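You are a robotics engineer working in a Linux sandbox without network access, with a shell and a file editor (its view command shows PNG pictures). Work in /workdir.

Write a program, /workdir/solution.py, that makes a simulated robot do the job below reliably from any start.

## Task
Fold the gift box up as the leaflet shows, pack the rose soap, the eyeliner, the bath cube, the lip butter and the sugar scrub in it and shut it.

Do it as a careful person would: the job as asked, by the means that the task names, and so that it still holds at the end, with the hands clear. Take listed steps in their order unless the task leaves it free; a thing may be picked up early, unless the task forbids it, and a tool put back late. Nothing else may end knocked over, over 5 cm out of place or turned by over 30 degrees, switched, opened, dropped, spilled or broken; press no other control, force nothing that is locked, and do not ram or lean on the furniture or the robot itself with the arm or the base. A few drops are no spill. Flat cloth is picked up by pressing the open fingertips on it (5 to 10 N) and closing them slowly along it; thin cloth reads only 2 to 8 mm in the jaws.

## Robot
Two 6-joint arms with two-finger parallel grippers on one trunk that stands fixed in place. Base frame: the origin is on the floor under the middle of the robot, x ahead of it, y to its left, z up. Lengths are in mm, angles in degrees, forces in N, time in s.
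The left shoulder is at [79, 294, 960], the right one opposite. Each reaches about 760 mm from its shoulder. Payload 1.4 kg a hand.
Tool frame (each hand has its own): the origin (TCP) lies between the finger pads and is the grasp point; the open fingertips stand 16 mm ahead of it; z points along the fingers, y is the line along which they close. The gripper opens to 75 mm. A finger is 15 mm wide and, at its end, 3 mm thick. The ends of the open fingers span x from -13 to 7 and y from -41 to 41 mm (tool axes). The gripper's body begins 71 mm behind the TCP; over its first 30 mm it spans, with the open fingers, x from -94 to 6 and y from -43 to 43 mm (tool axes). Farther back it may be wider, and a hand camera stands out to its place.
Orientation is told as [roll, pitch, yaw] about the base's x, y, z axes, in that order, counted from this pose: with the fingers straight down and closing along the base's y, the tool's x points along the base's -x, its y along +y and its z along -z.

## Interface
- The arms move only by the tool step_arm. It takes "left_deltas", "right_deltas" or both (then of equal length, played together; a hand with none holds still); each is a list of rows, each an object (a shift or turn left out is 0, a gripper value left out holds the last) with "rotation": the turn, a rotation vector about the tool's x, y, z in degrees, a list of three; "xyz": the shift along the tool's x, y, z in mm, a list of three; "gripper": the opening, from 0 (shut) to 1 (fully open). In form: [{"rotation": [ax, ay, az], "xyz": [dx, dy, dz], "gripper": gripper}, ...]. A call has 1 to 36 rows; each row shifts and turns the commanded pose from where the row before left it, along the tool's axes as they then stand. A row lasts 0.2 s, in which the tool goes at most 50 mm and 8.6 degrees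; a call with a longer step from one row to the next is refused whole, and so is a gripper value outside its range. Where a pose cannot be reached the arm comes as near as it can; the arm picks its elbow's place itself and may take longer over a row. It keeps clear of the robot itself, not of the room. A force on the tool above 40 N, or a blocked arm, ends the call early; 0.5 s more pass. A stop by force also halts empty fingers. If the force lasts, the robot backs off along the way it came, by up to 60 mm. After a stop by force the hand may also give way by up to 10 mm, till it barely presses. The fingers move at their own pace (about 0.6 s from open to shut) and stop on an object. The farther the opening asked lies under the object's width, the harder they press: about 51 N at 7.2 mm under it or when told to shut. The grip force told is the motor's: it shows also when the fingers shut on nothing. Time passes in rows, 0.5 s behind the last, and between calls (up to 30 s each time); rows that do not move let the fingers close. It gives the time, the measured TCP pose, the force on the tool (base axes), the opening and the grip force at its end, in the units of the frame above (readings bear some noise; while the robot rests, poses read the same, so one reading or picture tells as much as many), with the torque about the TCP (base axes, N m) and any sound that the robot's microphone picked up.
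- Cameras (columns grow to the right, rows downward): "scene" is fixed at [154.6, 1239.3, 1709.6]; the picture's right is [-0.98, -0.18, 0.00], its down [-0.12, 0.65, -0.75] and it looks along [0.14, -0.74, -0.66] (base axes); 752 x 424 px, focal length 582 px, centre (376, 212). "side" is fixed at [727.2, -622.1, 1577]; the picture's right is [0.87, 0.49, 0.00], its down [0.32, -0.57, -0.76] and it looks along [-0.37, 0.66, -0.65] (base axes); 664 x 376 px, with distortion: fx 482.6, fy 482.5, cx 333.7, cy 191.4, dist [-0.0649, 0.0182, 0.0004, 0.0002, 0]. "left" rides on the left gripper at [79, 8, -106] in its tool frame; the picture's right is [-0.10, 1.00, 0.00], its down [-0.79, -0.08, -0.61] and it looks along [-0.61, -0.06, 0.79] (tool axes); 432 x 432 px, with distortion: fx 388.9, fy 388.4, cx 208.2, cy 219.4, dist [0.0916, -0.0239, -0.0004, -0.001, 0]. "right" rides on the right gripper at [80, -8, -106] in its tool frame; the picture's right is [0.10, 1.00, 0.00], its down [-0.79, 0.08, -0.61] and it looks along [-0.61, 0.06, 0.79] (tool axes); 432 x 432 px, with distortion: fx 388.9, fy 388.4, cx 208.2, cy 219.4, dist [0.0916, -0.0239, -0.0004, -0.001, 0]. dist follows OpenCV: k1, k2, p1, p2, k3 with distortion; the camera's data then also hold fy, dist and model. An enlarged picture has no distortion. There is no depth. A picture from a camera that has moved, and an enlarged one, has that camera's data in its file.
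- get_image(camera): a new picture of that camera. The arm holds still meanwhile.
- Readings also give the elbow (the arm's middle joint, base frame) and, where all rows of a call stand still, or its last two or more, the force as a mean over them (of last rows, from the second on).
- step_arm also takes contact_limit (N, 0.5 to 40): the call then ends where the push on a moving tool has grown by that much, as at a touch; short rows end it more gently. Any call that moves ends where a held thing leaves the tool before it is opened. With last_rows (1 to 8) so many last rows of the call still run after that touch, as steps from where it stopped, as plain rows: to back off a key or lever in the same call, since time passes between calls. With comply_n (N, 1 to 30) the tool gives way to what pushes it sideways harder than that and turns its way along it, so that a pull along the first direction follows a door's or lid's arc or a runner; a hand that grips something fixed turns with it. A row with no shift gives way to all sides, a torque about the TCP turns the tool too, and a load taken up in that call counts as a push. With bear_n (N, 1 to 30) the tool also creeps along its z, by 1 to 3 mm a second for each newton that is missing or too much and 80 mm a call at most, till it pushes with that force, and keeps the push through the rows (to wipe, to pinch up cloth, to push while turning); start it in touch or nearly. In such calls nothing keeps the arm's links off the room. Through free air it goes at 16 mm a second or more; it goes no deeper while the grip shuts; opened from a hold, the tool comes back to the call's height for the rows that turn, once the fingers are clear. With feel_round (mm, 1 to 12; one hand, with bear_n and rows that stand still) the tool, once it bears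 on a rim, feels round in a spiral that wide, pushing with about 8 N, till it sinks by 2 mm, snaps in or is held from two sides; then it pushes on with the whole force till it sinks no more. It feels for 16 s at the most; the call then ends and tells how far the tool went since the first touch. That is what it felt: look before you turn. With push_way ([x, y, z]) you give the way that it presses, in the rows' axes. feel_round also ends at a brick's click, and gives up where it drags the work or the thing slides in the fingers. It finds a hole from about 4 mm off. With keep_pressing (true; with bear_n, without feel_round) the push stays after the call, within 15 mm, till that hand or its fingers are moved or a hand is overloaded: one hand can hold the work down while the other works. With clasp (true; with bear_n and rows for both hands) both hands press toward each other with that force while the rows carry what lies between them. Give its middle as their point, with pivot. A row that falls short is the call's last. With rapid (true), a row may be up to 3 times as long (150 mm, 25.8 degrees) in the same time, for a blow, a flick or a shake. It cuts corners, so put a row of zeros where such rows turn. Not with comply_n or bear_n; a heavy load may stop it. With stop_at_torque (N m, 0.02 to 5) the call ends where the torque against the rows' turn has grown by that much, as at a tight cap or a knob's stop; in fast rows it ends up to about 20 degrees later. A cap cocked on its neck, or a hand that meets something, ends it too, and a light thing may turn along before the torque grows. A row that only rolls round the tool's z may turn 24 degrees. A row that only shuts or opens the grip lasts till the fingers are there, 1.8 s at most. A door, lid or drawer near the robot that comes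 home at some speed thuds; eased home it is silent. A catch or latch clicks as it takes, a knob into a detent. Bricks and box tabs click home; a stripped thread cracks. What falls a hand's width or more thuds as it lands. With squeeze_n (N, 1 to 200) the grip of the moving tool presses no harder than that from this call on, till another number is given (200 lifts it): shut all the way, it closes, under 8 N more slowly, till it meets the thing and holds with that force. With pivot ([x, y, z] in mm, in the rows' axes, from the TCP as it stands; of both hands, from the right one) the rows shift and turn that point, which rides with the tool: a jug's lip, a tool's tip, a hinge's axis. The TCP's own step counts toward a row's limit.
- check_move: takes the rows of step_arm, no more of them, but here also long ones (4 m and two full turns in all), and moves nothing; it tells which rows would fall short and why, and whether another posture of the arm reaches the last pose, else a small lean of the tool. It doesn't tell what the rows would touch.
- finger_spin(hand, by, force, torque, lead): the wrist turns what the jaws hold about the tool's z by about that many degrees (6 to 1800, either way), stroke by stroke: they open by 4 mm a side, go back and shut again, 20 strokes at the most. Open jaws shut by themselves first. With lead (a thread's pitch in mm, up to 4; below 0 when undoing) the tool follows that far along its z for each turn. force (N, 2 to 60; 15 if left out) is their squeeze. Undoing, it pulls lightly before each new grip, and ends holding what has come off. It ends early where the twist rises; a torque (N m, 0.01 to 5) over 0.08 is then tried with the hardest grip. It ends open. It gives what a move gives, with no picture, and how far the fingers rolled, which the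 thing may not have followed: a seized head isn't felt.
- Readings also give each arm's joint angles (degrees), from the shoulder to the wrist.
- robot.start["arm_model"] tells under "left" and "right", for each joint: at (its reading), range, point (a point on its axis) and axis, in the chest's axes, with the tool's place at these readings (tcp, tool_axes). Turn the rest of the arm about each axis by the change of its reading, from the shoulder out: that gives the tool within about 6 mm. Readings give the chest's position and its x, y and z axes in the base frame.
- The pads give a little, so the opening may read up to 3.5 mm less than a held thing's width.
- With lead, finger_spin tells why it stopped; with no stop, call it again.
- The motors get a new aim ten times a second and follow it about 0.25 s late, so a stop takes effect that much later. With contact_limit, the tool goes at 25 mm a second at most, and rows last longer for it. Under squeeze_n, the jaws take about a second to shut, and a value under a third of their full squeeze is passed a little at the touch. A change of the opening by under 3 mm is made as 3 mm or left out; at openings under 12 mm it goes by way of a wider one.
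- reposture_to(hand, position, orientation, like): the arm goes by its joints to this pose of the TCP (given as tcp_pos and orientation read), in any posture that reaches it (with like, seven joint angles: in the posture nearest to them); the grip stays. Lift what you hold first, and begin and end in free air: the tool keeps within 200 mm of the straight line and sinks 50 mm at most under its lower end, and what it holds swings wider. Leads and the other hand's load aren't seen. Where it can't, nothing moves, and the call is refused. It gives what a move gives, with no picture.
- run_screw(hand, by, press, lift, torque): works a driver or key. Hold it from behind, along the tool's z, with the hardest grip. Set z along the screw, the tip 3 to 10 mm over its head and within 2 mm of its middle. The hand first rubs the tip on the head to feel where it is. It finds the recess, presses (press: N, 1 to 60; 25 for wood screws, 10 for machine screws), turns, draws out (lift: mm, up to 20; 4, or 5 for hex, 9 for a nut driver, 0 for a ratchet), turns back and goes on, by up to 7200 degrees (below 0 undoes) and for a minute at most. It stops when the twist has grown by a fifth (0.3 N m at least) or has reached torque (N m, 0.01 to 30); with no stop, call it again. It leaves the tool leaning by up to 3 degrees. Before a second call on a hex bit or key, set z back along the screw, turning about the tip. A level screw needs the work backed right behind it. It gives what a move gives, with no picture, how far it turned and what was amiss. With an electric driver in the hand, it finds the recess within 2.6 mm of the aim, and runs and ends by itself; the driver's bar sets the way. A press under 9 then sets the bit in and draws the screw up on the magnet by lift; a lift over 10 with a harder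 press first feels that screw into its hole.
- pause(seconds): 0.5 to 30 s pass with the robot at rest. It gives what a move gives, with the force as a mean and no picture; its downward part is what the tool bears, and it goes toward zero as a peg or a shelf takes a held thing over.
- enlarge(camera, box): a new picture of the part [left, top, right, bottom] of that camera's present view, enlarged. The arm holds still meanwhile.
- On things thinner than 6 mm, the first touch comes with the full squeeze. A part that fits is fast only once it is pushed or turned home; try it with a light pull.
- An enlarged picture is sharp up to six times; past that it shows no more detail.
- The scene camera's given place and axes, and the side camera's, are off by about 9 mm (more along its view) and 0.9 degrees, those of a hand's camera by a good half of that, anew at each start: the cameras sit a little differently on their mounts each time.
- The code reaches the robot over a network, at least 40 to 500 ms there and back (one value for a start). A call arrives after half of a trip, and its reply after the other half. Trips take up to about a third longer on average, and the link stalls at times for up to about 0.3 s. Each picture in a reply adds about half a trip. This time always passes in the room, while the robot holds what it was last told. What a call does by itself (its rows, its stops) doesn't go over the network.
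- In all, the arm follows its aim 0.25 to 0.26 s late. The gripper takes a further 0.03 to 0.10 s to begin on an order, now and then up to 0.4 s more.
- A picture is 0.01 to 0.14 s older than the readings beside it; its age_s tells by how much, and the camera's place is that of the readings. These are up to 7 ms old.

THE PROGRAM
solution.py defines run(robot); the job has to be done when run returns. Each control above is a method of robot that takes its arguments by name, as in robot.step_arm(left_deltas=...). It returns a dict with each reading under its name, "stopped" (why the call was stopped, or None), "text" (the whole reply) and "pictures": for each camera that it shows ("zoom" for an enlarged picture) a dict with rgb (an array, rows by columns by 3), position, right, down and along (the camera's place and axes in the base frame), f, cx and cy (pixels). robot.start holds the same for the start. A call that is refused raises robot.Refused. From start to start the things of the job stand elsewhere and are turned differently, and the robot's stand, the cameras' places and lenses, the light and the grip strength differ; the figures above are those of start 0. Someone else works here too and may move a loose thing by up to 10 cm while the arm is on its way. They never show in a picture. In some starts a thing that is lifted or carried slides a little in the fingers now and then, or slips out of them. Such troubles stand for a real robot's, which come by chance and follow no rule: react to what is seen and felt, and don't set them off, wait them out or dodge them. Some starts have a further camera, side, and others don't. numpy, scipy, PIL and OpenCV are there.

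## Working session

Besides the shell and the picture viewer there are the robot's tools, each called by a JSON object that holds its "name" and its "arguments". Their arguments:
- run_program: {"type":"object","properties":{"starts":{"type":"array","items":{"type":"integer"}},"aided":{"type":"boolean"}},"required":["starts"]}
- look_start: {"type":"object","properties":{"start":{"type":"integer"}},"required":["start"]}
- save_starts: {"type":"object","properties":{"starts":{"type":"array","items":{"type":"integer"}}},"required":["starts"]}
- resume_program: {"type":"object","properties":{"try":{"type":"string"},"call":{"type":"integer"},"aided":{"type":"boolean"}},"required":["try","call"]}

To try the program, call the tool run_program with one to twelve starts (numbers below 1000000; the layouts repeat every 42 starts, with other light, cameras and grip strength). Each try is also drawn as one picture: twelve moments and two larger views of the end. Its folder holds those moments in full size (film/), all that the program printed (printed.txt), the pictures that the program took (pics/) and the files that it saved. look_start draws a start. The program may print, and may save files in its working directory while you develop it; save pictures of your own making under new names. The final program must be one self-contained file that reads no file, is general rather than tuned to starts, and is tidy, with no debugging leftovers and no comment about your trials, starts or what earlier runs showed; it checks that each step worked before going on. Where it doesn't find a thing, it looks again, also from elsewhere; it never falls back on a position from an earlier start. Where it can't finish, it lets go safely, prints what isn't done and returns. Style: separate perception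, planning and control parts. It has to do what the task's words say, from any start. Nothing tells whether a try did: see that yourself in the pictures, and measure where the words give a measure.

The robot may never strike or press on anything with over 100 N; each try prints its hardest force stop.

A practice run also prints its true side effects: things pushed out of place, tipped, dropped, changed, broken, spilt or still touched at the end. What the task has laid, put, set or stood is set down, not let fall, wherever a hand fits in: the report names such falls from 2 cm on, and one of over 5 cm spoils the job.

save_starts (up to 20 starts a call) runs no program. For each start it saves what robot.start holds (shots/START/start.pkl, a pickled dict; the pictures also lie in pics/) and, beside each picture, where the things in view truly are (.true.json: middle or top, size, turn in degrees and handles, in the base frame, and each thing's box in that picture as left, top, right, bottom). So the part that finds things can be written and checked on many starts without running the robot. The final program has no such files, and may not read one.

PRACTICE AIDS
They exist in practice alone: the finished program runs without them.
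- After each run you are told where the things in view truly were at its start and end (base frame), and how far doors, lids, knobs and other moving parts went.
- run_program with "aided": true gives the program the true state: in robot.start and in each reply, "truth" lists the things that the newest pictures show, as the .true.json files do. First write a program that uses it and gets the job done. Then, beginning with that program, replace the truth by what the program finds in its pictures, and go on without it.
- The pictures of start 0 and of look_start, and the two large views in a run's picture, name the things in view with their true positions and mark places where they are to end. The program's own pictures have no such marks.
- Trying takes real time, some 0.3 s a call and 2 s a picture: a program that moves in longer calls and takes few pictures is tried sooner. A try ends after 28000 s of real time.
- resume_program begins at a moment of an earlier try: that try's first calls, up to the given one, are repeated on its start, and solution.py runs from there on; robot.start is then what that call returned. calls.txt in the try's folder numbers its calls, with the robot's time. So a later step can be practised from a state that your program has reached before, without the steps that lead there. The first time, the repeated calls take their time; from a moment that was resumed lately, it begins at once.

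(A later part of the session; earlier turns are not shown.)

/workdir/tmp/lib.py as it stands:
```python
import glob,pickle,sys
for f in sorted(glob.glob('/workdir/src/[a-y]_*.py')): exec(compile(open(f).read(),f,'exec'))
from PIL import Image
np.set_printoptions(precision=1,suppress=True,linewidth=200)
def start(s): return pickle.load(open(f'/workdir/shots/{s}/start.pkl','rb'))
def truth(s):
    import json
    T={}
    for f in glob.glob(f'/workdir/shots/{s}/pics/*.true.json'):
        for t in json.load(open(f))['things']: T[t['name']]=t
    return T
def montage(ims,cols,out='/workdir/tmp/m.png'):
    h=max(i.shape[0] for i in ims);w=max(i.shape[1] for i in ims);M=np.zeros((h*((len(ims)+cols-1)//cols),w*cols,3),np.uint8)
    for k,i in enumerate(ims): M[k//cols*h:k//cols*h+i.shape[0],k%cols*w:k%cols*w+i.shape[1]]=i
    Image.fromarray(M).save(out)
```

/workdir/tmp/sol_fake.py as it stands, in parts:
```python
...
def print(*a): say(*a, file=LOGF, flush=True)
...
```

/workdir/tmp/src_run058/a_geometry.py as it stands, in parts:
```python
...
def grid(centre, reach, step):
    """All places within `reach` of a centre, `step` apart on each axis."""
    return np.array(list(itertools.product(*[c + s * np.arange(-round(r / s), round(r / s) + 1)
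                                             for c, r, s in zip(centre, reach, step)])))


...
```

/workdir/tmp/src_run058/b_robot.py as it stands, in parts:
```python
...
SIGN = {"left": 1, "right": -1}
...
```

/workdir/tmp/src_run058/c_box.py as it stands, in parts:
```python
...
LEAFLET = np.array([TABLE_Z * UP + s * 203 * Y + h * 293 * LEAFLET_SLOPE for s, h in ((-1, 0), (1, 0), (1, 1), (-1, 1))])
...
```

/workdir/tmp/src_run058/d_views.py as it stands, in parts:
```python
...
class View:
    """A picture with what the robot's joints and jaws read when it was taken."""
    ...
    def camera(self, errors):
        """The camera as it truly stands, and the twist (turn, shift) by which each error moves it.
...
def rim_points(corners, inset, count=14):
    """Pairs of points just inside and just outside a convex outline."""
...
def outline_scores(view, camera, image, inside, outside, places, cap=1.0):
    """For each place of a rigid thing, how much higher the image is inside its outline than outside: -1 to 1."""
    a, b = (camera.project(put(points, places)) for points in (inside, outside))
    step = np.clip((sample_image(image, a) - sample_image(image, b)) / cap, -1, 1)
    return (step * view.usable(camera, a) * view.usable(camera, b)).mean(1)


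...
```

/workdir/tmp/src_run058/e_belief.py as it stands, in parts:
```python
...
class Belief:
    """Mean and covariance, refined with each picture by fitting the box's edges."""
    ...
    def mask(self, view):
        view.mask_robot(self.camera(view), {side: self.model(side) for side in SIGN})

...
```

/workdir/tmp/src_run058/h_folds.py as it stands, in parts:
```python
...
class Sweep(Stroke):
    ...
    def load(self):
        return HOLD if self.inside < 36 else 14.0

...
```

View /workdir/tmp/m.png

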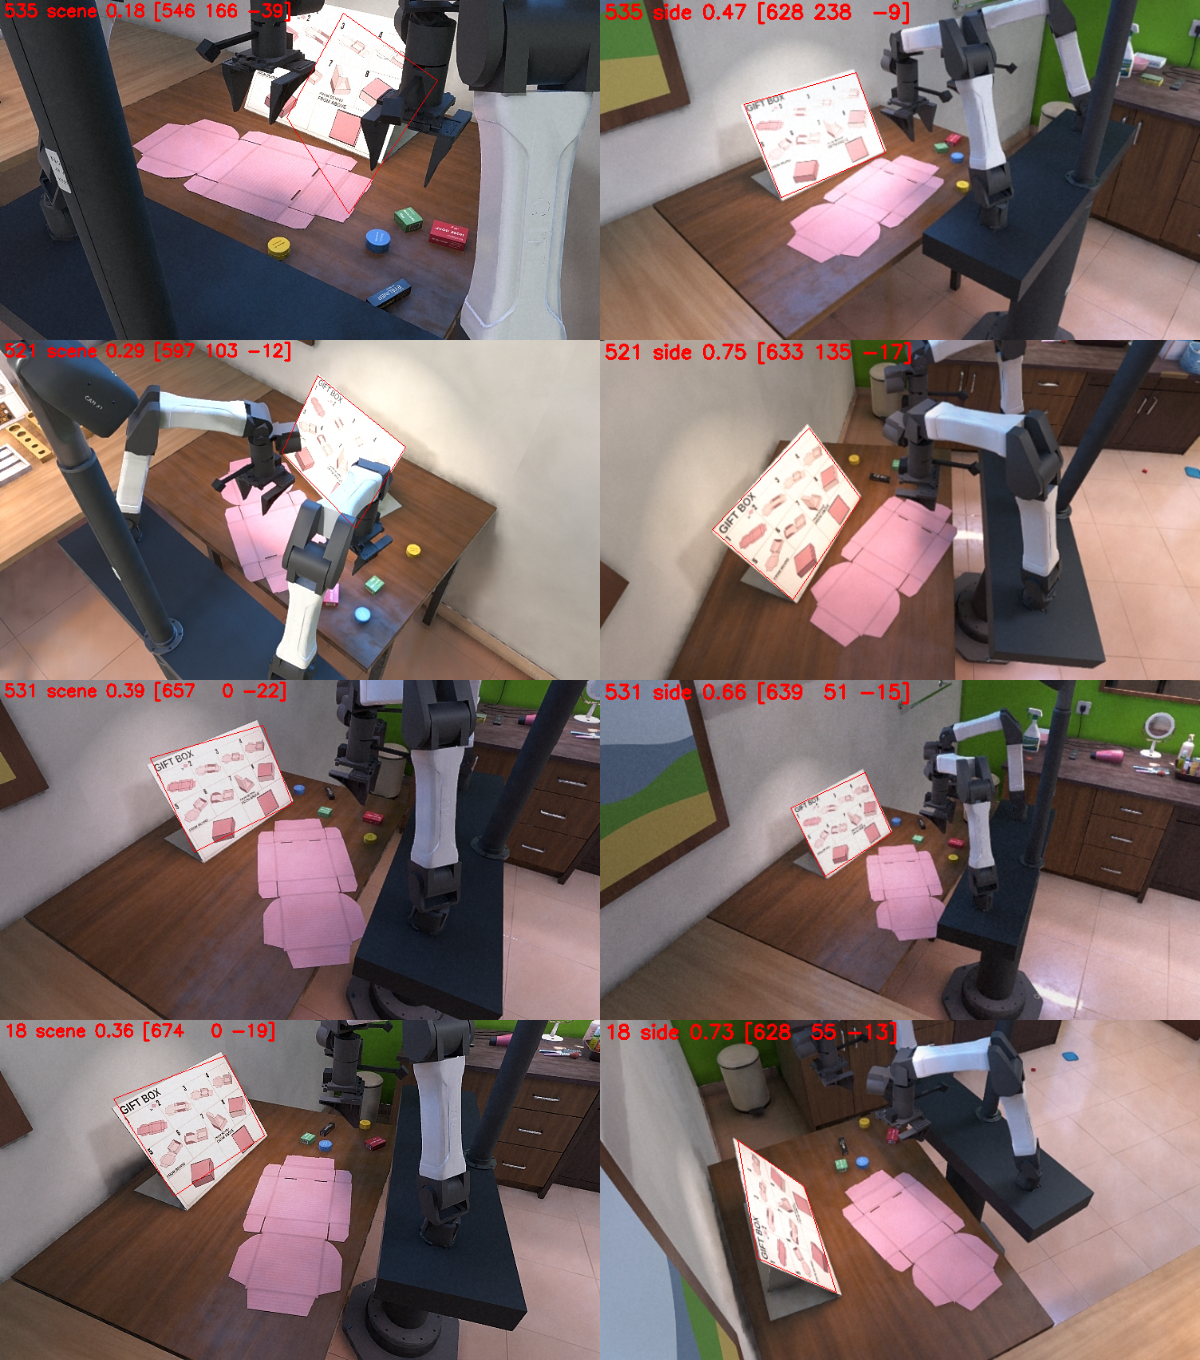

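```bash
cd /workdir && cat dev2/harness.py dev2/common.py && cat src/k_hands.py && cat tmp/t107.py | head -30
```

```text
# ---------------- dev harness ----------------
import pickle, time, traceback, sys
np.set_printoptions(precision=1, suppress=True, linewidth=200)
LOGF = open('log.txt', 'w'); say = print
def print(*a): say(*a, file=LOGF, flush=True)
DEV = dict(calls=0, views=[], marks={}, log=[], truth={})
def tname(n): return n.replace('gift box ','').replace(' wall','').replace('wall ','').replace('lid wing','wing').replace('lid flap','tuck')
def short(n): return ''.join(w[0] for w in n.split()) if ' ' in n else n[:3]
_call0 = Hands._call
def _call(self, tool, **a):
    if self.reading['time'] > 3200: raise RuntimeError('dev time limit')
    r = _call0(self, tool, **a); DEV['calls'] += 1
    for t in r.get('truth') or []: DEV['truth'][tname(t['name'])] = dict(t, call=DEV['calls'])
    DEV['log'].append(dict(call=DEV['calls'], tool=tool, r={k: v for k, v in self.reading.items() if k not in ('pictures', 'arm_model')}))
    if r.get('stopped') or 'out of reach' in r.get('text', ''): print('  STOP', DEV['calls'], str(r['stopped'])[:90], [x[:150] for x in r['text'].split('\n') if 'reach' in x])
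    snd = [x for x in r.get('text', '').split('\n') if any(w in x.lower() for w in ('sound', 'click', 'thud', 'heard'))]
    if snd: print('  SOUND', DEV['calls'], snd)
    return r
Hands._call = _call
def tangles(): return {n: t['now'] for n, t in DEV['truth'].items() if 'now' in t}
def tplace():
    g = DEV['truth'].get('gift box'); return np.array([*g['centre'][:2], g['yaw']]) if g else np.zeros(3)
def tstr():
    g = DEV['truth'].get('gift box')
    if not g: return ''
    return '%d,%d,%d%s ' % (*tplace(), ' T%d' % g['tilt'] if g['tilt'] else '') + ' '.join('%s=%.0f%s' % (short(n), a, '' if DEV['truth'][n]['call'] == DEV['calls'] else '?') for n, a in sorted(tangles().items()) if abs(a) > 1.5 and (DEV['truth'][n]['call'] == DEV['calls'] or VERBOSE > 1))
def show(job, side, tag=''):
    h = job.hands; P = h.pose(side); p = job.box.local(P.point); y = P.axes[:, 1]
    print(' ', tag, '#%d t%.0f' % (DEV['calls'], h.reading['time']), side[0], p, 'tilt%.1f' % np.degrees(np.arcsin(y[2] * np.sign(y @ (P.point - job.box.centre)))), 'F', np.round(h.reading[side + '_wrist_force']).astype(int), 'w%.1f/%.0f g%.0f' % (h.width(side), h.jaws[side], h.reading[side + '_grip_force']), '|', tstr())
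VERBOSE = 1
JOB = []
_follow0 = Hands.follow
def _follow(self, ways, **k):
    r = _follow0(self, ways, **k)
    if JOB and VERBOSE > 0 and max(map(len, ways.values())) > 2:
        for side in ways: show(JOB[0], side, sys._getframe(1).f_code.co_name[:6])
    return r
Hands.follow = _follow
_play0 = Hands._play
def _play(self, ways, **k):
    r = _play0(self, ways, **k)
    if not r and 'body' in self.reading['text']:
        for side, w in ways.items():
            d = np.array([beyond_trunk(arm_spheres(side, a, o))[~UPPER_ARM] - RADII[~UPPER_ARM] for a, o in w]); i = d.min(0).argmin()
            print('   trunk', d.min(1), 'sphere', (SPHERE_CENTRE[~UPPER_ARM][i] - ZERO_HAND.point) @ ZERO_HAND.axes, SPHERE_LINK[~UPPER_ARM][i], 'aim', w[-1][0])
    return r
Hands._play = _play
_view0 = Hands._view
def _view(self, name, picture):
    v = _view0(self, name, picture); v.call = DEV['calls']; v.meta = {k: x for k, x in picture.items() if k != 'rgb'}; v.jpg = cv2.imencode('.png', picture['rgb'])[1]
    return v
Hands._view = _view
_update0 = Belief.update
def _update(self, view, *a, **k):
    rec = dict(call=view.call, name=view.name, meta=view.meta, png=view.jpg, postures=view.postures, openings=view.openings, mean=self.mean.copy(), cov=self.covariance.copy(), args=(a, k), group=DEV.get('group'), truth=copy.deepcopy(DEV['truth']))
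    DEV['views'].append(rec); s = _update0(self, view, *a, **k); rec['after'] = self.mean.copy(); rec['share'] = s
    if VERBOSE > 0:
        T = tangles(); d = ' '.join('%s%+.0f' % (short(n), self.box[n] - T[n]) for n in T if n in INDEX and DEV['truth'][n]['call'] == DEV['calls'] and abs(self.box[n] - T[n]) > 4)
        print('  look #%d %s %.2f' % (view.call, view.name, s), self.box.place - tplace(), d)
    return s
Belief.update = _update
def mark(job, tag, quiet=False):
    h = job.hands
    DEV['marks'][DEV['calls']] = pickle.dumps(dict(tag=tag, mean=job.belief.mean, cov=job.belief.covariance, aims=h.aims, trims=h.trims, jaws=h.jaws, truth=DEV['truth'],
        reading={k: v for k, v in h.reading.items() if k not in ('pictures', 'arm_model', 'truth')}, start=DEV['start'],
        gifts=[dict(vars(g)) for g in job.gifts], table=job.table and job.table.reaches, job={k: v for k, v in vars(job).items() if k not in ('belief', 'hands', 'gifts', 'table') and not callable(v)}))
    if quiet: return print('  mark', DEV['calls'])
    print('MARK', tag, DEV['calls'], 't%.0f' % h.reading['time'], 'wall%.0f cpu%.0f' % (time.time() - T0, time.process_time()), tstr())
T0 = time.time()
class _Start:
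    def __init__(s, robot, start): s.robot, s.start, s.Refused = robot, start, robot.Refused
    def __getattr__(s, k): return getattr(s.robot, k)
def begin(robot, cls):
    if RESUME is None:
        st = robot.start
        DEV['start'] = {**{k: v for k, v in st.items() if k not in ('pictures', 'arm_model', 'truth')}, 'pictures': {n: {**p, 'rgb': p['rgb'].shape} for n, p in st['pictures'].items()}}
        for t in st.get('truth') or []: DEV['truth'][tname(t['name'])] = dict(t, call=0)
        return cls(robot)
    R = pickle.loads(RESUME[1]); DEV['calls'] = RESUME[0]; DEV['start'] = R['start']; DEV['truth'] = R['truth']
    job = cls(_Start(robot, {**R['start'], 'pictures': {n: {**p, 'rgb': np.zeros(p['rgb'], np.uint8)} for n, p in R['start']['pictures'].items()}}))
    h = job.hands; h.reading.update(R['reading']); h.reading.update(robot.start); h.aims, h.trims, h.jaws = R['aims'], R['trims'], R['jaws']
    job.belief.mean, job.belief.covariance = R['mean'], R['cov']; vars(job).update(R['job'])
    job.table = Table.__new__(Table); job.table.reaches = R['table']
    for g, d in zip(job.gifts, R['gifts']): vars(g).update(d)
    return job
def true_gifts(job):
    for g in job.gifts:
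        t = DEV['truth'].get(g.name)
        if t: g.place = np.array([*t['centre'][:2], t['yaw']]) + np.r_[(job.box.place - tplace())[:2], 0]; g.level = t['foot_top_z'][0]
def true_angles(job, spread=2):
    for n, a in tangles().items():
        if n in INDEX and abs(job.box[n] - a) > 1.5 and DEV['truth'][n]['call'] == DEV['calls']: job.belief.expect_angle(n, a, spread)
def dump():
    pickle.dump({k: DEV[k] for k in ('views', 'marks', 'log')}, open('dev.pkl', 'wb'))
def wrap_run(body, cls):
    def run(robot):
        try: JOB.append(begin(robot, cls)); body(JOB[0])
        except Exception: print(traceback.format_exc()); say(traceback.format_exc()[-300:])
        finally: dump()
    return run
def snap(job, name, tag, box=None):
    h = job.hands; r = h._call('enlarge', camera=name, box=box) if box else h._call('get_image', camera=name)
    DEV['snaps'] = DEV.get('snaps', 0) + 1
    cv2.imwrite('s%03d_%s.png' % (DEV['snaps'], tag), r['pictures']['zoom' if box else name]['rgb'][..., ::-1])
def mstr(job, m):
    if isinstance(m, Stroke): return '%s %s a%.0f in%.0f top%d lean%d K%.1f' % (type(m).__name__, short(m.flap.creases[-1]), m.angle, m.inside, m.top, m.lean, job.world.stiffness(m.side, m.start))
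    p = m.steps[0].pose; return '%s at %s z %s x %s c%.0f' % (m.side[0], job.box.local(p.point).astype(int), np.round(p.axes[:, 2] @ job.box.axes, 1), np.round(p.axes[:, 0] @ job.box.axes, 1), m.cost)
def hook(cls, name, before=None, after=None):
    f = getattr(cls, name)
    def g(job, *a, **k):
        t = time.process_time()
        if before: before(job, *a)
        r = f(job, *a, **k)
        if after: after(job, r, time.process_time() - t, *a)
        return r
    setattr(cls, name, g)
def fresh(): return {n: a for n, a in tangles().items() if n in INDEX and DEV['truth'][n]['call'] > DEV.get('since', 0)}
RESCUE = False
def _inspect(job):
    DEV['since'] = DEV['calls']; DEV['group'] = DEV['calls']; err = None
    try: _inspect0(job)
    except Trouble as e: err = e
    DEV['group'] = None; T = fresh(); bad = {n: job.box[n] - a for n, a in T.items() if abs(job.box[n] - a) > 7 and n not in ("top", "inner") and a > -3}; d = job.box.place - tplace()
    print('SEEN', 'n%d' % sum(v['call'] > DEV['since'] for v in DEV['views']), '%d,%d,%d' % tuple(job.box.place), ' '.join('%s=%.0f' % (short(n), job.box[n]) + ('(%+.0f)' % (job.box[n] - T[n]) if abs(job.box[n] - T.get(n, job.box[n])) > 2 else '') for n in sorted(NAMES[1:]) if abs(job.box[n]) > 5 or n in bad))
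    if T and (bad or err or np.abs(d).max() > 20):
        print('WRONG', err, bad, d)
        if RESCUE:
            for n, a in T.items():
                if n in bad or job.belief.spread(n) > 3: job.belief.expect_angle(n, a, 1.5)
            job.belief.expect(place=tplace() + getattr(job, 'off', 0), shift=3); job.look('scene'); job.look_well(job.idle, (220, 380)); err = None
    elif T: job.off = d
    if err: raise err
    if not job.busy: mark(job, 'seen', True)
_inspect0 = Worker.inspect; Worker.inspect = _inspect
_init0 = Trouble.__init__
def _tinit(self, *a): Exception.__init__(self, *a); print('TROUBLE', DEV['calls'], *a)
Trouble.__init__ = _tinit
TASKS = 'find_box find_gifts fold_sides fold_ears roll_front fold_lid_flaps raise_back pack shut'.split()
for _n in TASKS: hook(Folder, _n, after=lambda job, r, t, n=_n: mark(job, n))
hook(Folder, 'arrange', after=lambda job, r, t, p, work: print('PLAN', DEV['calls'], '%.0fs' % t, ' | '.join(mstr(job, m) for m in r)))
hook(Folder, 'slide', before=lambda job, m: print('SLIDE', job.box.place, m.boxes[-1].place, m.work[:1], mstr(job, m)))
def gerr(job, g, place):
    t = DEV['truth'].get(g.name)
    return '' if not t or place is None else 'err %s tilt %s z%.0f' % (np.r_[place[:2] - t['centre'][:2] - getattr(job, 'off', np.zeros(3))[:2], 0 if g.round else wrap(place[2] - t['yaw'], 180)].astype(int), t['tilt'], t['foot_top_z'][0])
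def _sight(job, r, t, g, view):
    print('  sight #%d' % view.call, view.name, short(g.name), '%.2f' % r[0], None if r[1] is None else r[1].astype(int), gerr(job, g, r[1]))
    DEV['views'].append(dict(call=view.call, name=view.name, meta=view.meta, png=view.jpg, postures=view.postures, openings=view.openings, mean=job.belief.mean.copy(), cov=job.belief.covariance.copy(), truth=copy.deepcopy(DEV['truth']), gift=g.name, leaflet=job.leaflet, found=r))
hook(Carrier, 'sight', after=_sight)
hook(Carrier, 'reach_for', after=lambda job, r, t, g, *a: print('CARRY', DEV['calls'], g.name, r[0].side, r[0].across, r[0].lean, g.place.astype(int), r[1].astype(int)))
hook(Carrier, 'carry', after=lambda job, *a: mark(job, 'carried', True))
hook(Hands, 'grip', after=lambda h, r, t, side, o: show(JOB[0], side, 'grip'))
_run0 = run
def whole(skip=(), stop=None):
    def body(job):
        globals()['Folder'] = lambda robot: job
        for n in list(skip) + (TASKS[TASKS.index(stop):] if stop else []): setattr(job, n, lambda: None)
        _run0(job.hands.robot); print('END t%.0f' % job.hands.reading['time'], tstr())
    return wrap_run(body, Folder)


# ======================================================================================
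# Control: arms and cameras
# ======================================================================================

class Trouble(Exception):
    """A step could not be done."""


class Hands:
    """Drives the arms to true poses, and takes pictures."""

    def __init__(self, robot, belief):
        self.robot, self.belief, self.reading = robot, belief, dict(robot.start)
        self.aims = {side: self.posture(side) for side in SIGN}
        self.trims = {side: np.zeros(6) for side in SIGN}
        self.jaws = {side: self.width(side) for side in SIGN}
        self.progress, self.clicks = 0, 0
        self.samples = {name: self._view(name, picture) for name, picture in robot.start["pictures"].items()}

    def posture(self, side):
        return np.delete(np.array(self.reading[side + "_joint angles"], float), 2)

    def width(self, side):
        return self.reading[side + "_width"]

    def strain(self, side):
        """The torques with which the joints press on something."""
        return (self.aims[side] - self.trims[side] - self.posture(side)) / MOTOR_GIVE

    def pose(self, side):
        return self.belief.model(side).pose(self.posture(side) - GEAR_GIVE * self.strain(side))

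    def step(self, side):
        return Step(self.pose(side), self.jaws[side])

    def picture(self, name, box=None):
        reply = self._call("enlarge", camera=name, box=box) if box else self._call("get_image", camera=name)
        return self._view(name, reply["pictures"]["zoom" if box else name])

    def wait(self, seconds):
        for done in range(0, seconds, 30):
            self._call("pause", seconds=min(seconds - done, 30))

    def travel(self, side, path, opening):
        """Go through free air by way of some postures; tells whether the arm got there."""
        self.trims[side] = np.zeros(6)
        last = path[-1] + ((path[-2] if len(path) > 1 else self.aims[side]) - path[-1]) * 0.03
        if not self._play({side: [(posture, opening) for posture in path[:-1] + [last, path[-1]]]}):
            return False
        self.anchor(side)
        return True

    def anchor(self, side):
        """After a stop the robot may aim elsewhere than it is thought to; a free hand shows where."""
        for _ in range(2):
            goal = self.aims[side]
            shift, angle = hand_pose(side, goal).gap(hand_pose(side, self.posture(side)))
            if shift > 6 or angle > 2:
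                self.aims[side] = self.posture(side)
                self._play({side: [(goal, self.jaws[side])]})

    def follow(self, ways, **options):
        """Take one hand or both through steps, each in a row or more; tells whether they went all the way."""
        return self._play({side: [(self._aim(side, step), step.opening) for step in steps]
                           for side, steps in ways.items()}, **options)

    def insist(self, ways, **options):
        """Like follow, but it goes on where the robot stops because the card has slid in the jaws."""
        idle = {side: [(self.aims[side], self.jaws[side])] for side in SIGN if side not in ways}
        trims, done = dict(self.trims), 0
        for attempt in range(12):
            if not (attempt and idle) or self._play(idle):
                self.trims = dict(trims)
                if self.follow({side: steps[min(done, len(steps) - 1):] for side, steps in ways.items()}, **options):
                    return True
                done += self.progress
            if "left the tool" not in str(self.reading["stopped"]):
                break
        self.progress = done
        return False

    def move(self, side, step, pace=30.0, **options):
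        """Go straight to a step, by `pace` mm a row."""
        start = self.step(side)
        shift, angle = start.pose.gap(step.pose)
        return self.follow({side: start.line(step, int(max(shift / pace, angle / 7)) + 1)}, **options)

    def grip(self, side, opening, **options):
        """Work the jaws while the hand keeps its aim."""
        return self._play({side: [(self.aims[side], opening)] * 3}, **options)

    def settle(self, side, step, tolerance=1.0):
        """Work off what the joints' friction leaves between a free hand and its goal."""
        model = self.belief.model(side)
        goal = model.posture(step.pose, exact=True)
        for _ in range(4):
            shift, angle = model.pose(self.posture(side)).gap(step.pose)
            if shift < tolerance and angle < 0.6 * tolerance:
                break
            trim = self.trims[side] + goal - self.posture(side)
            self.trims[side] = trim / max(np.abs(trim).max() / 3, 1)
            self.follow({side: [step]})

    def touch(self, side, step):
        """Come down till the hand's contact point lightly touches; tells how much higher than the step it does."""
        above = step.shifted(9 * UP)
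        self.move(side, above)
        self.settle(side, above)
        depth = 0.5 + 5 / self.belief.model(side).stiffness(self.posture(side))
        way = above.line(step.shifted(-depth * UP), 4)
        for _ in range(4):
            self.follow({side: way})
            height = self.pose(side).at(step.contact)[2] - step.pose.at(step.contact)[2]
            if self.reading[side + "_wrist_force"][2] > 4:
                break
            way = [way[-1].shifted(-2 * UP)]
        return height

    def _aim(self, side, step):
        model = self.belief.model(side)
        posture = model.posture(step.pose, exact=True)
        return np.clip(posture + model.give(posture, step.force, step.contact) + self.trims[side], JOINT_LOW, JOINT_HIGH)

    def _play(self, ways, **options):
        rows, ends = {side: [] for side in ways}, []
        aims, jaws = dict(self.aims), dict(self.jaws)
        for goals in zip(*ways.values()):
            goals = dict(zip(ways, goals))
            for count in itertools.count(1):
                parts = {side: self._rows(side, aims[side], goal[0], count) for side, goal in goals.items()}
                if all(np.linalg.norm(row["xyz"]) < 48 and np.linalg.norm(row["rotation"]) < 8.4
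                       for part in parts.values() for row in part):
                    break
            for side, (aim, opening) in goals.items():
                if abs(opening - ways[side][-1][1]) < 3:
                    opening = ways[side][-1][1]
                if abs(opening - jaws[side]) >= 3 or (opening != jaws[side] and opening in (0, JAWS)):
                    parts[side][0]["gripper"], jaws[side] = float(np.clip(opening / JAWS, 0, 1)), opening
                rows[side] += parts[side]
                aims[side] = aim
            ends.append(len(rows[side]))
        for first in range(0, ends[-1], 36):
            reply = self._call("step_arm", **{side + "_deltas": rows[side][first:first + 36] for side in rows}, **options)
            if reply["stopped"] or "out of reach" in reply["text"]:
                for side in SIGN if reply["stopped"] else ways:
                    self.aims[side], self.trims[side] = self.posture(side), np.zeros(6)
                self.jaws.update({side: self.width(side) for side in ways})
                row = re.search(r"in row (\d+)", str(reply["stopped"]))
                self.progress = np.searchsorted(ends, first + int(row[1]) if row else ends[-1])
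                return False
        self.aims, self.jaws = aims, jaws
        return True

    @staticmethod
    def _rows(side, start, goal, count):
        if np.array_equal(start, goal):
            return [{"xyz": [0.0] * 3, "rotation": [0.0] * 3} for _ in range(count)]
        poses = [hand_pose(side, posture).backed(TIP_AHEAD) for posture in np.linspace(start, goal, count + 1)]
        return [{"xyz": ((b.point - a.point) @ a.axes).tolist(), "rotation": turn_vector(a.axes.T @ b.axes).tolist()}
                for a, b in zip(poses, poses[1:])]

    def _call(self, tool, **arguments):
        reply = getattr(self.robot, tool)(**arguments)
        self.reading.update(reply)
        self.clicks += "".join(re.findall(r"heard:.*", reply["text"])).count("click")
        return reply

    def _view(self, name, picture):
        return View(name, picture, {side: self.posture(side) for side in SIGN}, {side: self.width(side) for side in SIGN})
exec(open('/workdir/tmp/lib.py').read())
import time
def world_of(run,call):
    M=pickle.load(open(f'/workdir/runs/{run}/dev.pkl','rb'))['marks'];m=pickle.loads(M[call]);B=Belief();B.mean=m['mean'];G=all_gifts()
    for g,d in zip(G,m['gifts']): vars(g).update(d)
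    T=Table.__new__(Table);T.reaches=m['table']
    return World(B.box,m['job']['leaflet'],G,{s:B.model(s) for s in SIGN},{s:np.delete(np.array(m['reading'][s+'_joint angles']),2) for s in SIGN},m['jaws'],dict(left=0,right=0),T)
if __name__=='__main__':
    w=world_of('058_start85',623);box=w.box;bare=replace(w,gifts=[]);print(box.place,w.leaflet,w.table.reaches,[w.models[s].errors[:3] if hasattr(w.models[s],'errors') else '' for s in SIGN])
    for place in grid((475,0,10),(20,45,10),(20,45,10)):
        b=box.moved(place);W=replace(bare,box=b);oh=w.table.beyond(b.corners(['base'])).max()
        lifted,standing=(replace(W,box=swung(b,a)) for a in (20,42))
        print(place,'oh %.0f'%oh,*(['pack %.0f shut %.0f back %.0f lift %.0f slide %.0f'%(packing_cost(standing),plan_shut(standing).cost,plan_back(lifted).cost,plan_pair(W,floor_holds(b),lid_lifts(b,'left')).cost,plan_slide(bare,place).cost)] if oh<75 else []))
```

```bash
cd /workdir && cat tmp/ed.py && cat > tmp/t111.py <<'EOF'
exec(open('/workdir/tmp/lib.py').read())
from multiprocessing import Pool
import time
def find_leaflet2(sights, beam=40):
    images = [np.log(view.rgb.min(2) + 20) for view, _ in sights]
    step = np.array([25, 25, 7.5])
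    places = grid((700, 200, 0), (225, 400, 45), step)
    for inset in (25, 14, 8, 5):
        scores = sum(outline_scores(*sight, image, *rim_points(LEAFLET, inset), places, 0.35) for sight, image in zip(sights, images))
        best, step = places[np.argsort(-scores)[:beam]], step / 2
        places = np.unique(np.vstack([grid(place, step, step) for place in best]), axis=0)
    return best[0], scores.max()
def mkview(r): return View(r['name'],{**r['meta'],'rgb':cv2.imdecode(r['png'],1)},r['postures'],r['openings'])
def one(d):
    D=pickle.load(open(d+'/dev.pkl','rb'));c=min(D['marks']);m=pickle.loads(D['marks'][c])
    if m['tag']!='find_box': return d
    B=Belief();B.mean=m['mean'];V=[mkview(r) for r in D['views'] if r['call']<=c]
    def S(B,V):
        for v in V: B.mask(v)
        return [(v,B.camera(v)) for v in V]
    ref=find_leaflet2(S(B,V));hands=find_leaflet2(S(B,[v for v in V if v.name in SIGN]));sc=find_leaflet2(S(B,V[:1]))
    st=m['start'];P={h:np.delete(np.array(st[h+'_joint angles'],float),2) for h in SIGN}
    W={n:View(n,{**p,'rgb':np.array(Image.open(f'{d}/pics/000_{n}.png').convert('RGB'))},P,dict(left=75,right=75)) for n,p in st['pictures'].items()}
    B0=Belief();t=time.time();a=find_leaflet2(S(B0,list(W.values())));t=time.time()-t;b=find_leaflet2(S(B0,[W[n] for n in ('scene','left','right')]))
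    f=lambda x:'%.2f%s'%(x[1],(x[0]-ref[0]).astype(int))
    return '%s ref %.2f %s old %s | hands %s scene %s | start %s noside %s %s %.1fs'%(d[-12:],ref[1],ref[0].astype(int),(m['job']['leaflet']-ref[0]).astype(int),f(hands),f(sc),f(a),f(b),len(W),t)
if __name__=='__main__':
    for r in Pool(2).imap(one,sorted(glob.glob('/workdir/runs/%s_*'%sys.argv[1]))): print(r,flush=True)
EOF
ls runs/058_start85/pics | head -5; timeout 560 python3 tmp/t111.py "05[378]"
```

```text
def ed(f,*pairs):
    p='/workdir/src/%s.py'%f if '/' not in f else '/workdir/'+f;s=open(p).read()
    for a,b in zip(pairs[::2],pairs[1::2]):
        assert a in s,(f,a); s=s.replace(a,b)
    open(p,'w').write(s)
def between(f,a,b,new):
    p='/workdir/src/%s.py'%f if '/' not in f else '/workdir/'+f;s=open(p).read();i=s.index(a);j=s.index(b,i) if b else len(s)
    open(p,'w').write(s[:i]+new+s[j:])
000_left.json
000_left.png
000_right.json
000_right.png
000_scene.json
/053_start45 ref 1.08 [606 153 -16] old [-6  3  0] | hands 0.22[-150 -115  -34] scene 0.65[ 3  3 -1] | start 1.37[-3  0  0] noside 0.72[-3  3  0] 4 0.5s
/053_start46 ref 0.98 [596 196  14] old [ 1 -1  0] | hands 0.29[-3 -6  1] scene 0.73[-3  0  0] | start 1.11[  9 -12   1] noside 0.56[ 21 -43   2] 4 0.5s
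/053_start47 ref 1.40 [593 206  -7] old [ 0  3 -2] | hands 0.31[-112  -56   50] scene 0.69[ 3  3 -2] | start 1.05[  6 -53   0] noside 0.59[  9 -25   1] 4 0.4s
/053_start48 ref 1.16 [668  50   0] old [12 -2 -2] | hands 0.35[-196 -187   52] scene 0.73[-6  3  0] | start 1.02[ 0 12  0] noside 0.68[12  3  0] 4 0.4s
/053_start49 ref 1.13 [653 284   3] old [-1  0  0] | hands 0.28[-196 -371   39] scene 0.73[-3  0  0] | start 1.12[ 0 -6  0] noside 0.73[ 3 -6  0] 4 0.5s
/053_start50 ref 0.88 [600 178  12] old [ 3 -3  0] | hands 0.40[-143 -175   34] scene 0.74[ 3 -3  0] | start 1.09[6 6 5] noside 0.82[28 -6  0] 4 0.4s
/053_start51 ref 1.20 [740 128 -11] old [-4  2  0] | hands 0.45[-287    0   45] scene 0.70[-3  3  0] | start 0.84[ -6 -15   1] noside 0.56[18 -9  1] 4 0.4s
/053_start52 ref 1.33 [656 331  -7] old [ 6  0 -3] | hands 0.40[-190 -259   48] scene 0.64[-3  0  0] | start 1.15[3 3 0] noside 0.84[0 6 0] 4 0.4s
/053_start57 ref 1.32 [628 231  16] old [0 0 0] | hands 0.28[-162   12  -55] scene 0.71[ 0 -3  0] | start 1.18[  9 -12   0] noside 0.86[15 -6  0] 4 0.4s
/053_start58 ref 0.80 [734  90 -13] old [-15   3   2] | hands 0.33[-196   87   15] scene 0.69[-15   3   2] | start 0.96[-21  15   1] noside 0.71[-21  15   1] 4 0.4s
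/053_start59 ref 1.36 [609 128 -16] old [ 6 -5  0] | hands 0.35[-143   -6   44] scene 0.73[ 9 -6  0] | start 1.01[-12 -31   2] noside 0.77[-9  0 -1] 4 0.4s
/053_start61 ref 1.54 [634  12  -1] old [ -4 -12   0] | hands 0.38[ 0 -6  0] scene 0.76[ -3 -12   0] | start 1.20[12  9  0] noside 0.68[  9 -12   1] 4 0.4s
/057_start60 ref 1.06 [618  62 -12] old [ 1  1 -1] | hands 0.22[-143    0  -38] scene 0.70[-6  3  0] | start 1.23[  0 -12   2] noside 0.77[ 6  3 -1] 4 0.4s
/057_start62 ref 1.36 [678 131  24] old [-2  3  0] | hands 0.18[3 0 0] scene 0.72[0 0 0] | start 1.10[-31  12   0] noside 0.70[-31  12   0] 4 0.4s
/057_start63 ref 1.56 [531 253  -4] old [ 7  0 -2] | hands 0.50[ 3 12  0] scene 0.75[ 9 -3 -1] | start 1.32[ 15 -15   0] noside 0.71[18  3 -2] 4 0.4s
/057_start64 ref 1.26 [590 353   0] old [ 0 -2  1] | hands 0.40[6 9 0] scene 0.73[-3 -3  1] | start 1.03[ -9 -12   3] noside 0.58[ 6  6 -1] 4 0.4s
/057_start66 ref 0.81 [612 200   4] old [3 1 0] | hands 0.34[-156  -53   30] scene 0.73[0 0 0] | start 0.81[ 6 12  0] noside 0.65[12  9  0] 4 0.4s
/057_start67 ref 1.19 [631 312  -2] old [-11   1   0] | hands 0.28[-171  -75  -15] scene 0.66[-9  0  0] | start 1.14[ 9 -6  0] noside 0.54[ 31 -68   6] 4 0.4s
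/057_start69 ref 1.08 [621  46 -15] old [1 0 0] | hands 0.35[-153 -206   61] scene 0.74[0 3 0] | start 0.95[-3  0  5] noside 0.56[-18   6  -1] 4 0.4s
/057_start70 ref 1.17 [706 168 -14] old [-1  2  0] | hands 0.41[-218  -15    7] scene 0.69[-3  3  0] | start 1.21[6 3 0] noside 0.62[9 0 0] 4 0.4s
/057_start71 ref 1.46 [612 271  -9] old [ 4 -3  0] | hands 0.27[3 6 0] scene 0.78[ 3 -3  0] | start 1.18[ 3 -9 -2] noside 0.77[-6 -6  0] 4 0.4s
/057_start72 ref 1.12 [590 128  -3] old [ 4  0 -1] | hands 0.30[0 6 0] scene 0.69[3 0 0] | start 0.97[ 3 -6  0] noside 0.61[25  9 -2] 4 0.4s
/057_start73 ref 1.41 [615 250  -4] old [0 0 1] | hands 0.35[-159 -275   55] scene 0.64[ 0 -3  0] | start 1.33[18 -9  0] noside 0.59[18 -6  1] 4 0.4s
/057_start74 ref 1.23 [634 128 -24] old [ 1  0 -1] | hands 0.27[-168   87   50] scene 0.72[0 0 0] | start 1.06[  0 -12   2] noside 0.79[ 6 -3  0] 4 0.4s
058_start102 ref 1.37 [621  59 -13] old [ 1 -3  0] | hands 0.19[-140   25  -28] scene 0.80[ 0 -3  0] | start 1.51[3 3 0] noside 0.84[ 9  3 -1] 4 0.4s
058_start108 ref 1.51 [625 196   4] old [ 6  0 -1] | hands 0.46[0 9 0] scene 0.74[ 6  0 -1] | start 1.11[18 -9  0] noside 0.65[ 15 -12  -2] 4 0.4s
058_start111 ref 1.39 [618  50 -13] old [ 9 -9 -1] | hands 0.36[-6 -9  1] scene 0.75[ 9 -9  0] | start 1.06[  3 -12  -3] noside 0.61[  6 -12  -2] 4 0.4s
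058_start116 ref 1.43 [631 128 -22] old [ 7 -6 -2] | hands 0.40[-118   71   -1] scene 0.74[ 6 -3 -1] | start 0.92[12  3 -1] noside 0.86[12  3 -1] 4 0.4s
058_start121 ref 1.62 [700 218   3] old [-6 -4 -1] | hands 0.75[0 6 0] scene 0.64[ 3 -6 -2] | start 1.09[ 15 -12   1] noside 0.74[ 3 15 -2] 4 0.4s
/058_start76 ref 1.58 [665 312  -1] old [0 1 0] | hands 0.55[-168 -340   49] scene 0.71[3 0 0] | start 1.14[25 -9 -1] noside 0.57[12 -6  0] 4 0.4s
/058_start78 ref 1.17 [728 234 -21] old [1 0 0] | hands 0.49[-259  -15  -17] scene 0.64[ 9 -3 -1] | start 1.07[12  9  0] noside 0.56[-12 -71   1] 4 0.4s
/058_start80 ref 1.10 [753  31 -15] old [10 -9 -1] | hands 0.43[-265 -106   59] scene 0.76[ 12 -12   0] | start 1.23[-15  21   0] noside 0.67[ 6 -6  0] 4 0.4s
/058_start81 ref 1.74 [581 309  13] old [4 9 0] | hands 0.48[-71 -81 -59] scene 0.75[6 9 0] | start 1.10[9 6 0] noside 0.84[ 0 -3  0] 4 0.4s
/058_start82 ref 1.17 [746 -15   7] old [11 -2 -1] | hands 0.28[-275   78  -18] scene 0.71[ 9 -3  0] | start 1.07[6 9 5] noside 0.79[21 21  0] 4 0.4s
/058_start83 ref 1.01 [687 143  -8] old [ 0 -3  0] | hands 0.29[-196   34   18] scene 0.57[0 0 0] | start 1.07[-3 25 -3] noside 0.65[-3 -6  0] 4 0.4s
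/058_start85 ref 1.33 [746 231  12] old [ 0 -4  0] | hands 0.47[-290   90  -24] scene 0.72[ 0 -3  0] | start 0.85[-3 -3  1] noside 0.64[-43 -37  -1] 4 0.4s
```

```bash
cd /workdir && sed -i 's/images = \[np.log(view.rgb.min(2) + 20) for/images = [np.log(view.rgb.min(2) + 20) - 4 * view.pinkness.clip(0.15, 0.4) for/' tmp/t111.py && timeout 560 python3 tmp/t111.py "05[378]" | cut -c1-150
```

```text
/053_start45 ref 1.08 [606 153 -16] old [-6  3  0] | hands 0.25[-150   15   21] scene 0.65[ 3  3 -1] | start 1.37[-3  0  0] noside 0.72[-3  3  0] 4 0.
/053_start46 ref 0.99 [596 196  14] old [ 1 -1  0] | hands 0.29[-3 -6  1] scene 0.74[-3  0  0] | start 1.01[  9 -12   1] noside 0.57[-9 -6 -1] 4 0.5s
/053_start47 ref 1.40 [593 206  -7] old [ 0  3 -2] | hands 0.69[-6 -6  1] scene 0.72[-9  6  0] | start 1.01[  9 -65   0] noside 0.58[ 12 -68   1] 4 0.
/053_start48 ref 1.16 [668  50   0] old [12 -2 -2] | hands 0.28[-200  193   10] scene 0.74[-6  3  0] | start 1.00[ 0 12  0] noside 0.68[12  3  0] 4 0.
/053_start49 ref 1.13 [653 284   3] old [-1  0  0] | hands 0.32[-53 -59  -7] scene 0.73[-3  0  0] | start 1.10[ 0 -6  0] noside 0.73[ 3 -6  0] 4 0.5s
/053_start50 ref 0.88 [600 178  12] old [ 3 -3  0] | hands 0.28[-128  -34  -56] scene 0.74[ 3 -3  0] | start 1.10[6 6 4] noside 0.82[28 -6  0] 4 0.5s
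/053_start51 ref 1.20 [740 128 -11] old [-4  2  0] | hands 0.42[-128    0   10] scene 0.70[-3  3  0] | start 0.84[ -6 -15   1] noside 0.56[ 15 -43   1
/053_start52 ref 1.33 [656 331  -7] old [ 6  0 -3] | hands 0.35[ -9 -53   1] scene 0.64[-3  0  0] | start 1.22[-3  6 -1] noside 0.84[0 6 0] 4 0.4s
/053_start57 ref 1.32 [628 231  16] old [0 0 0] | hands 0.26[-131  162   -2] scene 0.71[ 0 -3  0] | start 1.15[  9 -12   0] noside 0.86[15 -6  0] 4 0.
/053_start58 ref 0.80 [734  90 -13] old [-15   3   2] | hands 0.45[-140   28   14] scene 0.69[-15   3   2] | start 0.95[-21  15   1] noside 0.71[-21  
/053_start59 ref 1.36 [609 128 -16] old [ 6 -5  0] | hands 0.28[-25  25  -8] scene 0.73[ 9 -6  0] | start 0.99[-12 -31   2] noside 0.79[-9  0 -1] 4 0.
/053_start61 ref 1.54 [634  12  -1] old [ -4 -12   0] | hands 0.38[ 0 -6  0] scene 0.76[ -3 -12   0] | start 1.16[12  9  0] noside 0.67[  9 -12   1] 4
/057_start60 ref 1.06 [618  62 -12] old [ 1  1 -1] | hands 0.29[-156  109   18] scene 0.70[-6  3  0] | start 1.23[  0 -12   2] noside 0.77[ 6  3 -1] 4
/057_start62 ref 1.34 [678 131  24] old [-2  3  0] | hands 0.29[-165  -25  -19] scene 0.70[-3  3  0] | start 1.10[-31  12   0] noside 0.70[-31  12   0
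/057_start63 ref 1.56 [531 253  -4] old [ 7  0 -2] | hands 0.49[  0 -15   0] scene 0.75[ 9 -3 -1] | start 1.32[ 15 -15   0] noside 0.71[18  3 -2] 4 0.
/057_start64 ref 1.27 [590 353   0] old [ 0 -2  1] | hands 0.51[-78 -21 -28] scene 0.74[-3 -3  1] | start 0.97[ -9 -12   3] noside 0.58[ 6  6 -1] 4 0.
/057_start66 ref 0.82 [612 200   4] old [3 1 0] | hands 0.21[-143 -181   38] scene 0.73[0 0 0] | start 0.80[ 6 12  0] noside 0.68[21 12 -3] 4 0.4s
/057_start67 ref 1.19 [631 312  -2] old [-11   1   0] | hands 0.36[-171 -156   29] scene 0.66[-9  0  0] | start 1.13[ 9 -6  0] noside 0.50[ 31 -68   6
/057_start69 ref 1.08 [621  46 -15] old [1 0 0] | hands 0.34[-143  206   48] scene 0.74[0 3 0] | start 0.90[-3 28  1] noside 0.63[-28   9   0] 4 0.4s
/057_start70 ref 1.17 [706 168 -14] old [-1  2  0] | hands 0.44[-237 -134    5] scene 0.69[-3  3  0] | start 1.21[6 3 0] noside 0.62[9 0 0] 4 0.4s
/057_start71 ref 1.46 [612 271  -9] old [ 4 -3  0] | hands 0.24[-153  -75  -30] scene 0.78[ 3 -3  0] | start 1.19[  6 -12  -2] noside 0.76[-6 -6  0] 4
/057_start72 ref 1.12 [590 128  -4] old [4 0 0] | hands 0.33[-75 125  26] scene 0.69[3 0 0] | start 1.03[0 0 0] noside 0.64[ 6 18 -2] 4 0.5s
/057_start73 ref 1.41 [615 250  -4] old [0 0 1] | hands 0.28[-25 -12   7] scene 0.64[ 0 -3  0] | start 1.32[18 -9  0] noside 0.59[ -3 -18   1] 4 0.4s
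/057_start74 ref 1.23 [634 128 -24] old [ 1  0 -1] | hands 0.24[-137  -78    0] scene 0.72[0 0 0] | start 1.05[  0 -12   2] noside 0.79[ 6 -3  0] 4 0.
058_start102 ref 1.37 [618  59 -12] old [ 4 -3  0] | hands 0.25[-131  -50   21] scene 0.80[ 3 -3  0] | start 1.51[6 3 0] noside 0.84[12  3 -2] 4 0.4s
058_start108 ref 1.52 [625 196   4] old [ 6  0 -1] | hands 0.52[-56 -28 -21] scene 0.74[6 0 0] | start 1.06[12  0  0] noside 0.65[ 15 -12  -2] 4 0.4s
058_start111 ref 1.39 [618  50 -13] old [ 9 -9 -1] | hands 0.35[-159  243   46] scene 0.75[ 9 -9  0] | start 1.03[  3 -12  -3] noside 0.61[-12  12   0
058_start116 ref 1.43 [631 128 -22] old [ 7 -6 -2] | hands 0.36[-90  12   0] scene 0.74[ 6 -3 -1] | start 0.91[12  3 -1] noside 0.85[12  3 -1] 4 0.4s
058_start121 ref 1.61 [700 218   3] old [-6 -4 -1] | hands 0.80[-3  3  0] scene 0.64[ 3 -6 -2] | start 1.02[ 15 -12   1] noside 0.74[ 3 15 -2] 4 0.5s
/058_start76 ref 1.59 [665 312  -1] old [0 1 0] | hands 0.42[ -62 -265  -34] scene 0.71[3 0 0] | start 1.13[18 -6 -1] noside 0.57[12 -6  0] 4 0.5s
/058_start78 ref 1.17 [728 234 -21] old [1 0 0] | hands 0.38[-128    3   25] scene 0.64[ 9 -3 -1] | start 1.06[12  9  0] noside 0.56[-12 -71   1] 4 0.
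/058_start80 ref 1.10 [753  31 -15] old [10 -9 -1] | hands 0.36[-146  234  -10] scene 0.75[ 12 -12   0] | start 1.23[-15  21   0] noside 0.67[ 6 -6  0
/058_start81 ref 1.75 [581 309  13] old [4 9 0] | hands 0.43[ -37 -140  -60] scene 0.74[0 0 0] | start 1.10[  6 -12   2] noside 0.84[ 0 -3  0] 4 0.4s
/058_start82 ref 1.18 [746 -15   7] old [11 -2 -1] | hands 0.48[-168  212   10] scene 0.71[ 9 -3  0] | start 1.07[21 18  0] noside 0.79[21 21  0] 4 0.
/058_start83 ref 1.01 [687 143  -8] old [ 0 -3  0] | hands 0.29[-162 -128    5] scene 0.57[0 0 0] | start 1.04[-3 25 -3] noside 0.64[-3 -6  0] 4 0.4s
/058_start85 ref 1.33 [746 231  12] old [ 0 -4  0] | hands 0.34[-96 200 -11] scene 0.72[ 0 -3  0] | start 0.89[6 9 1] noside 0.70[0 3 0] 4 0.4s
```

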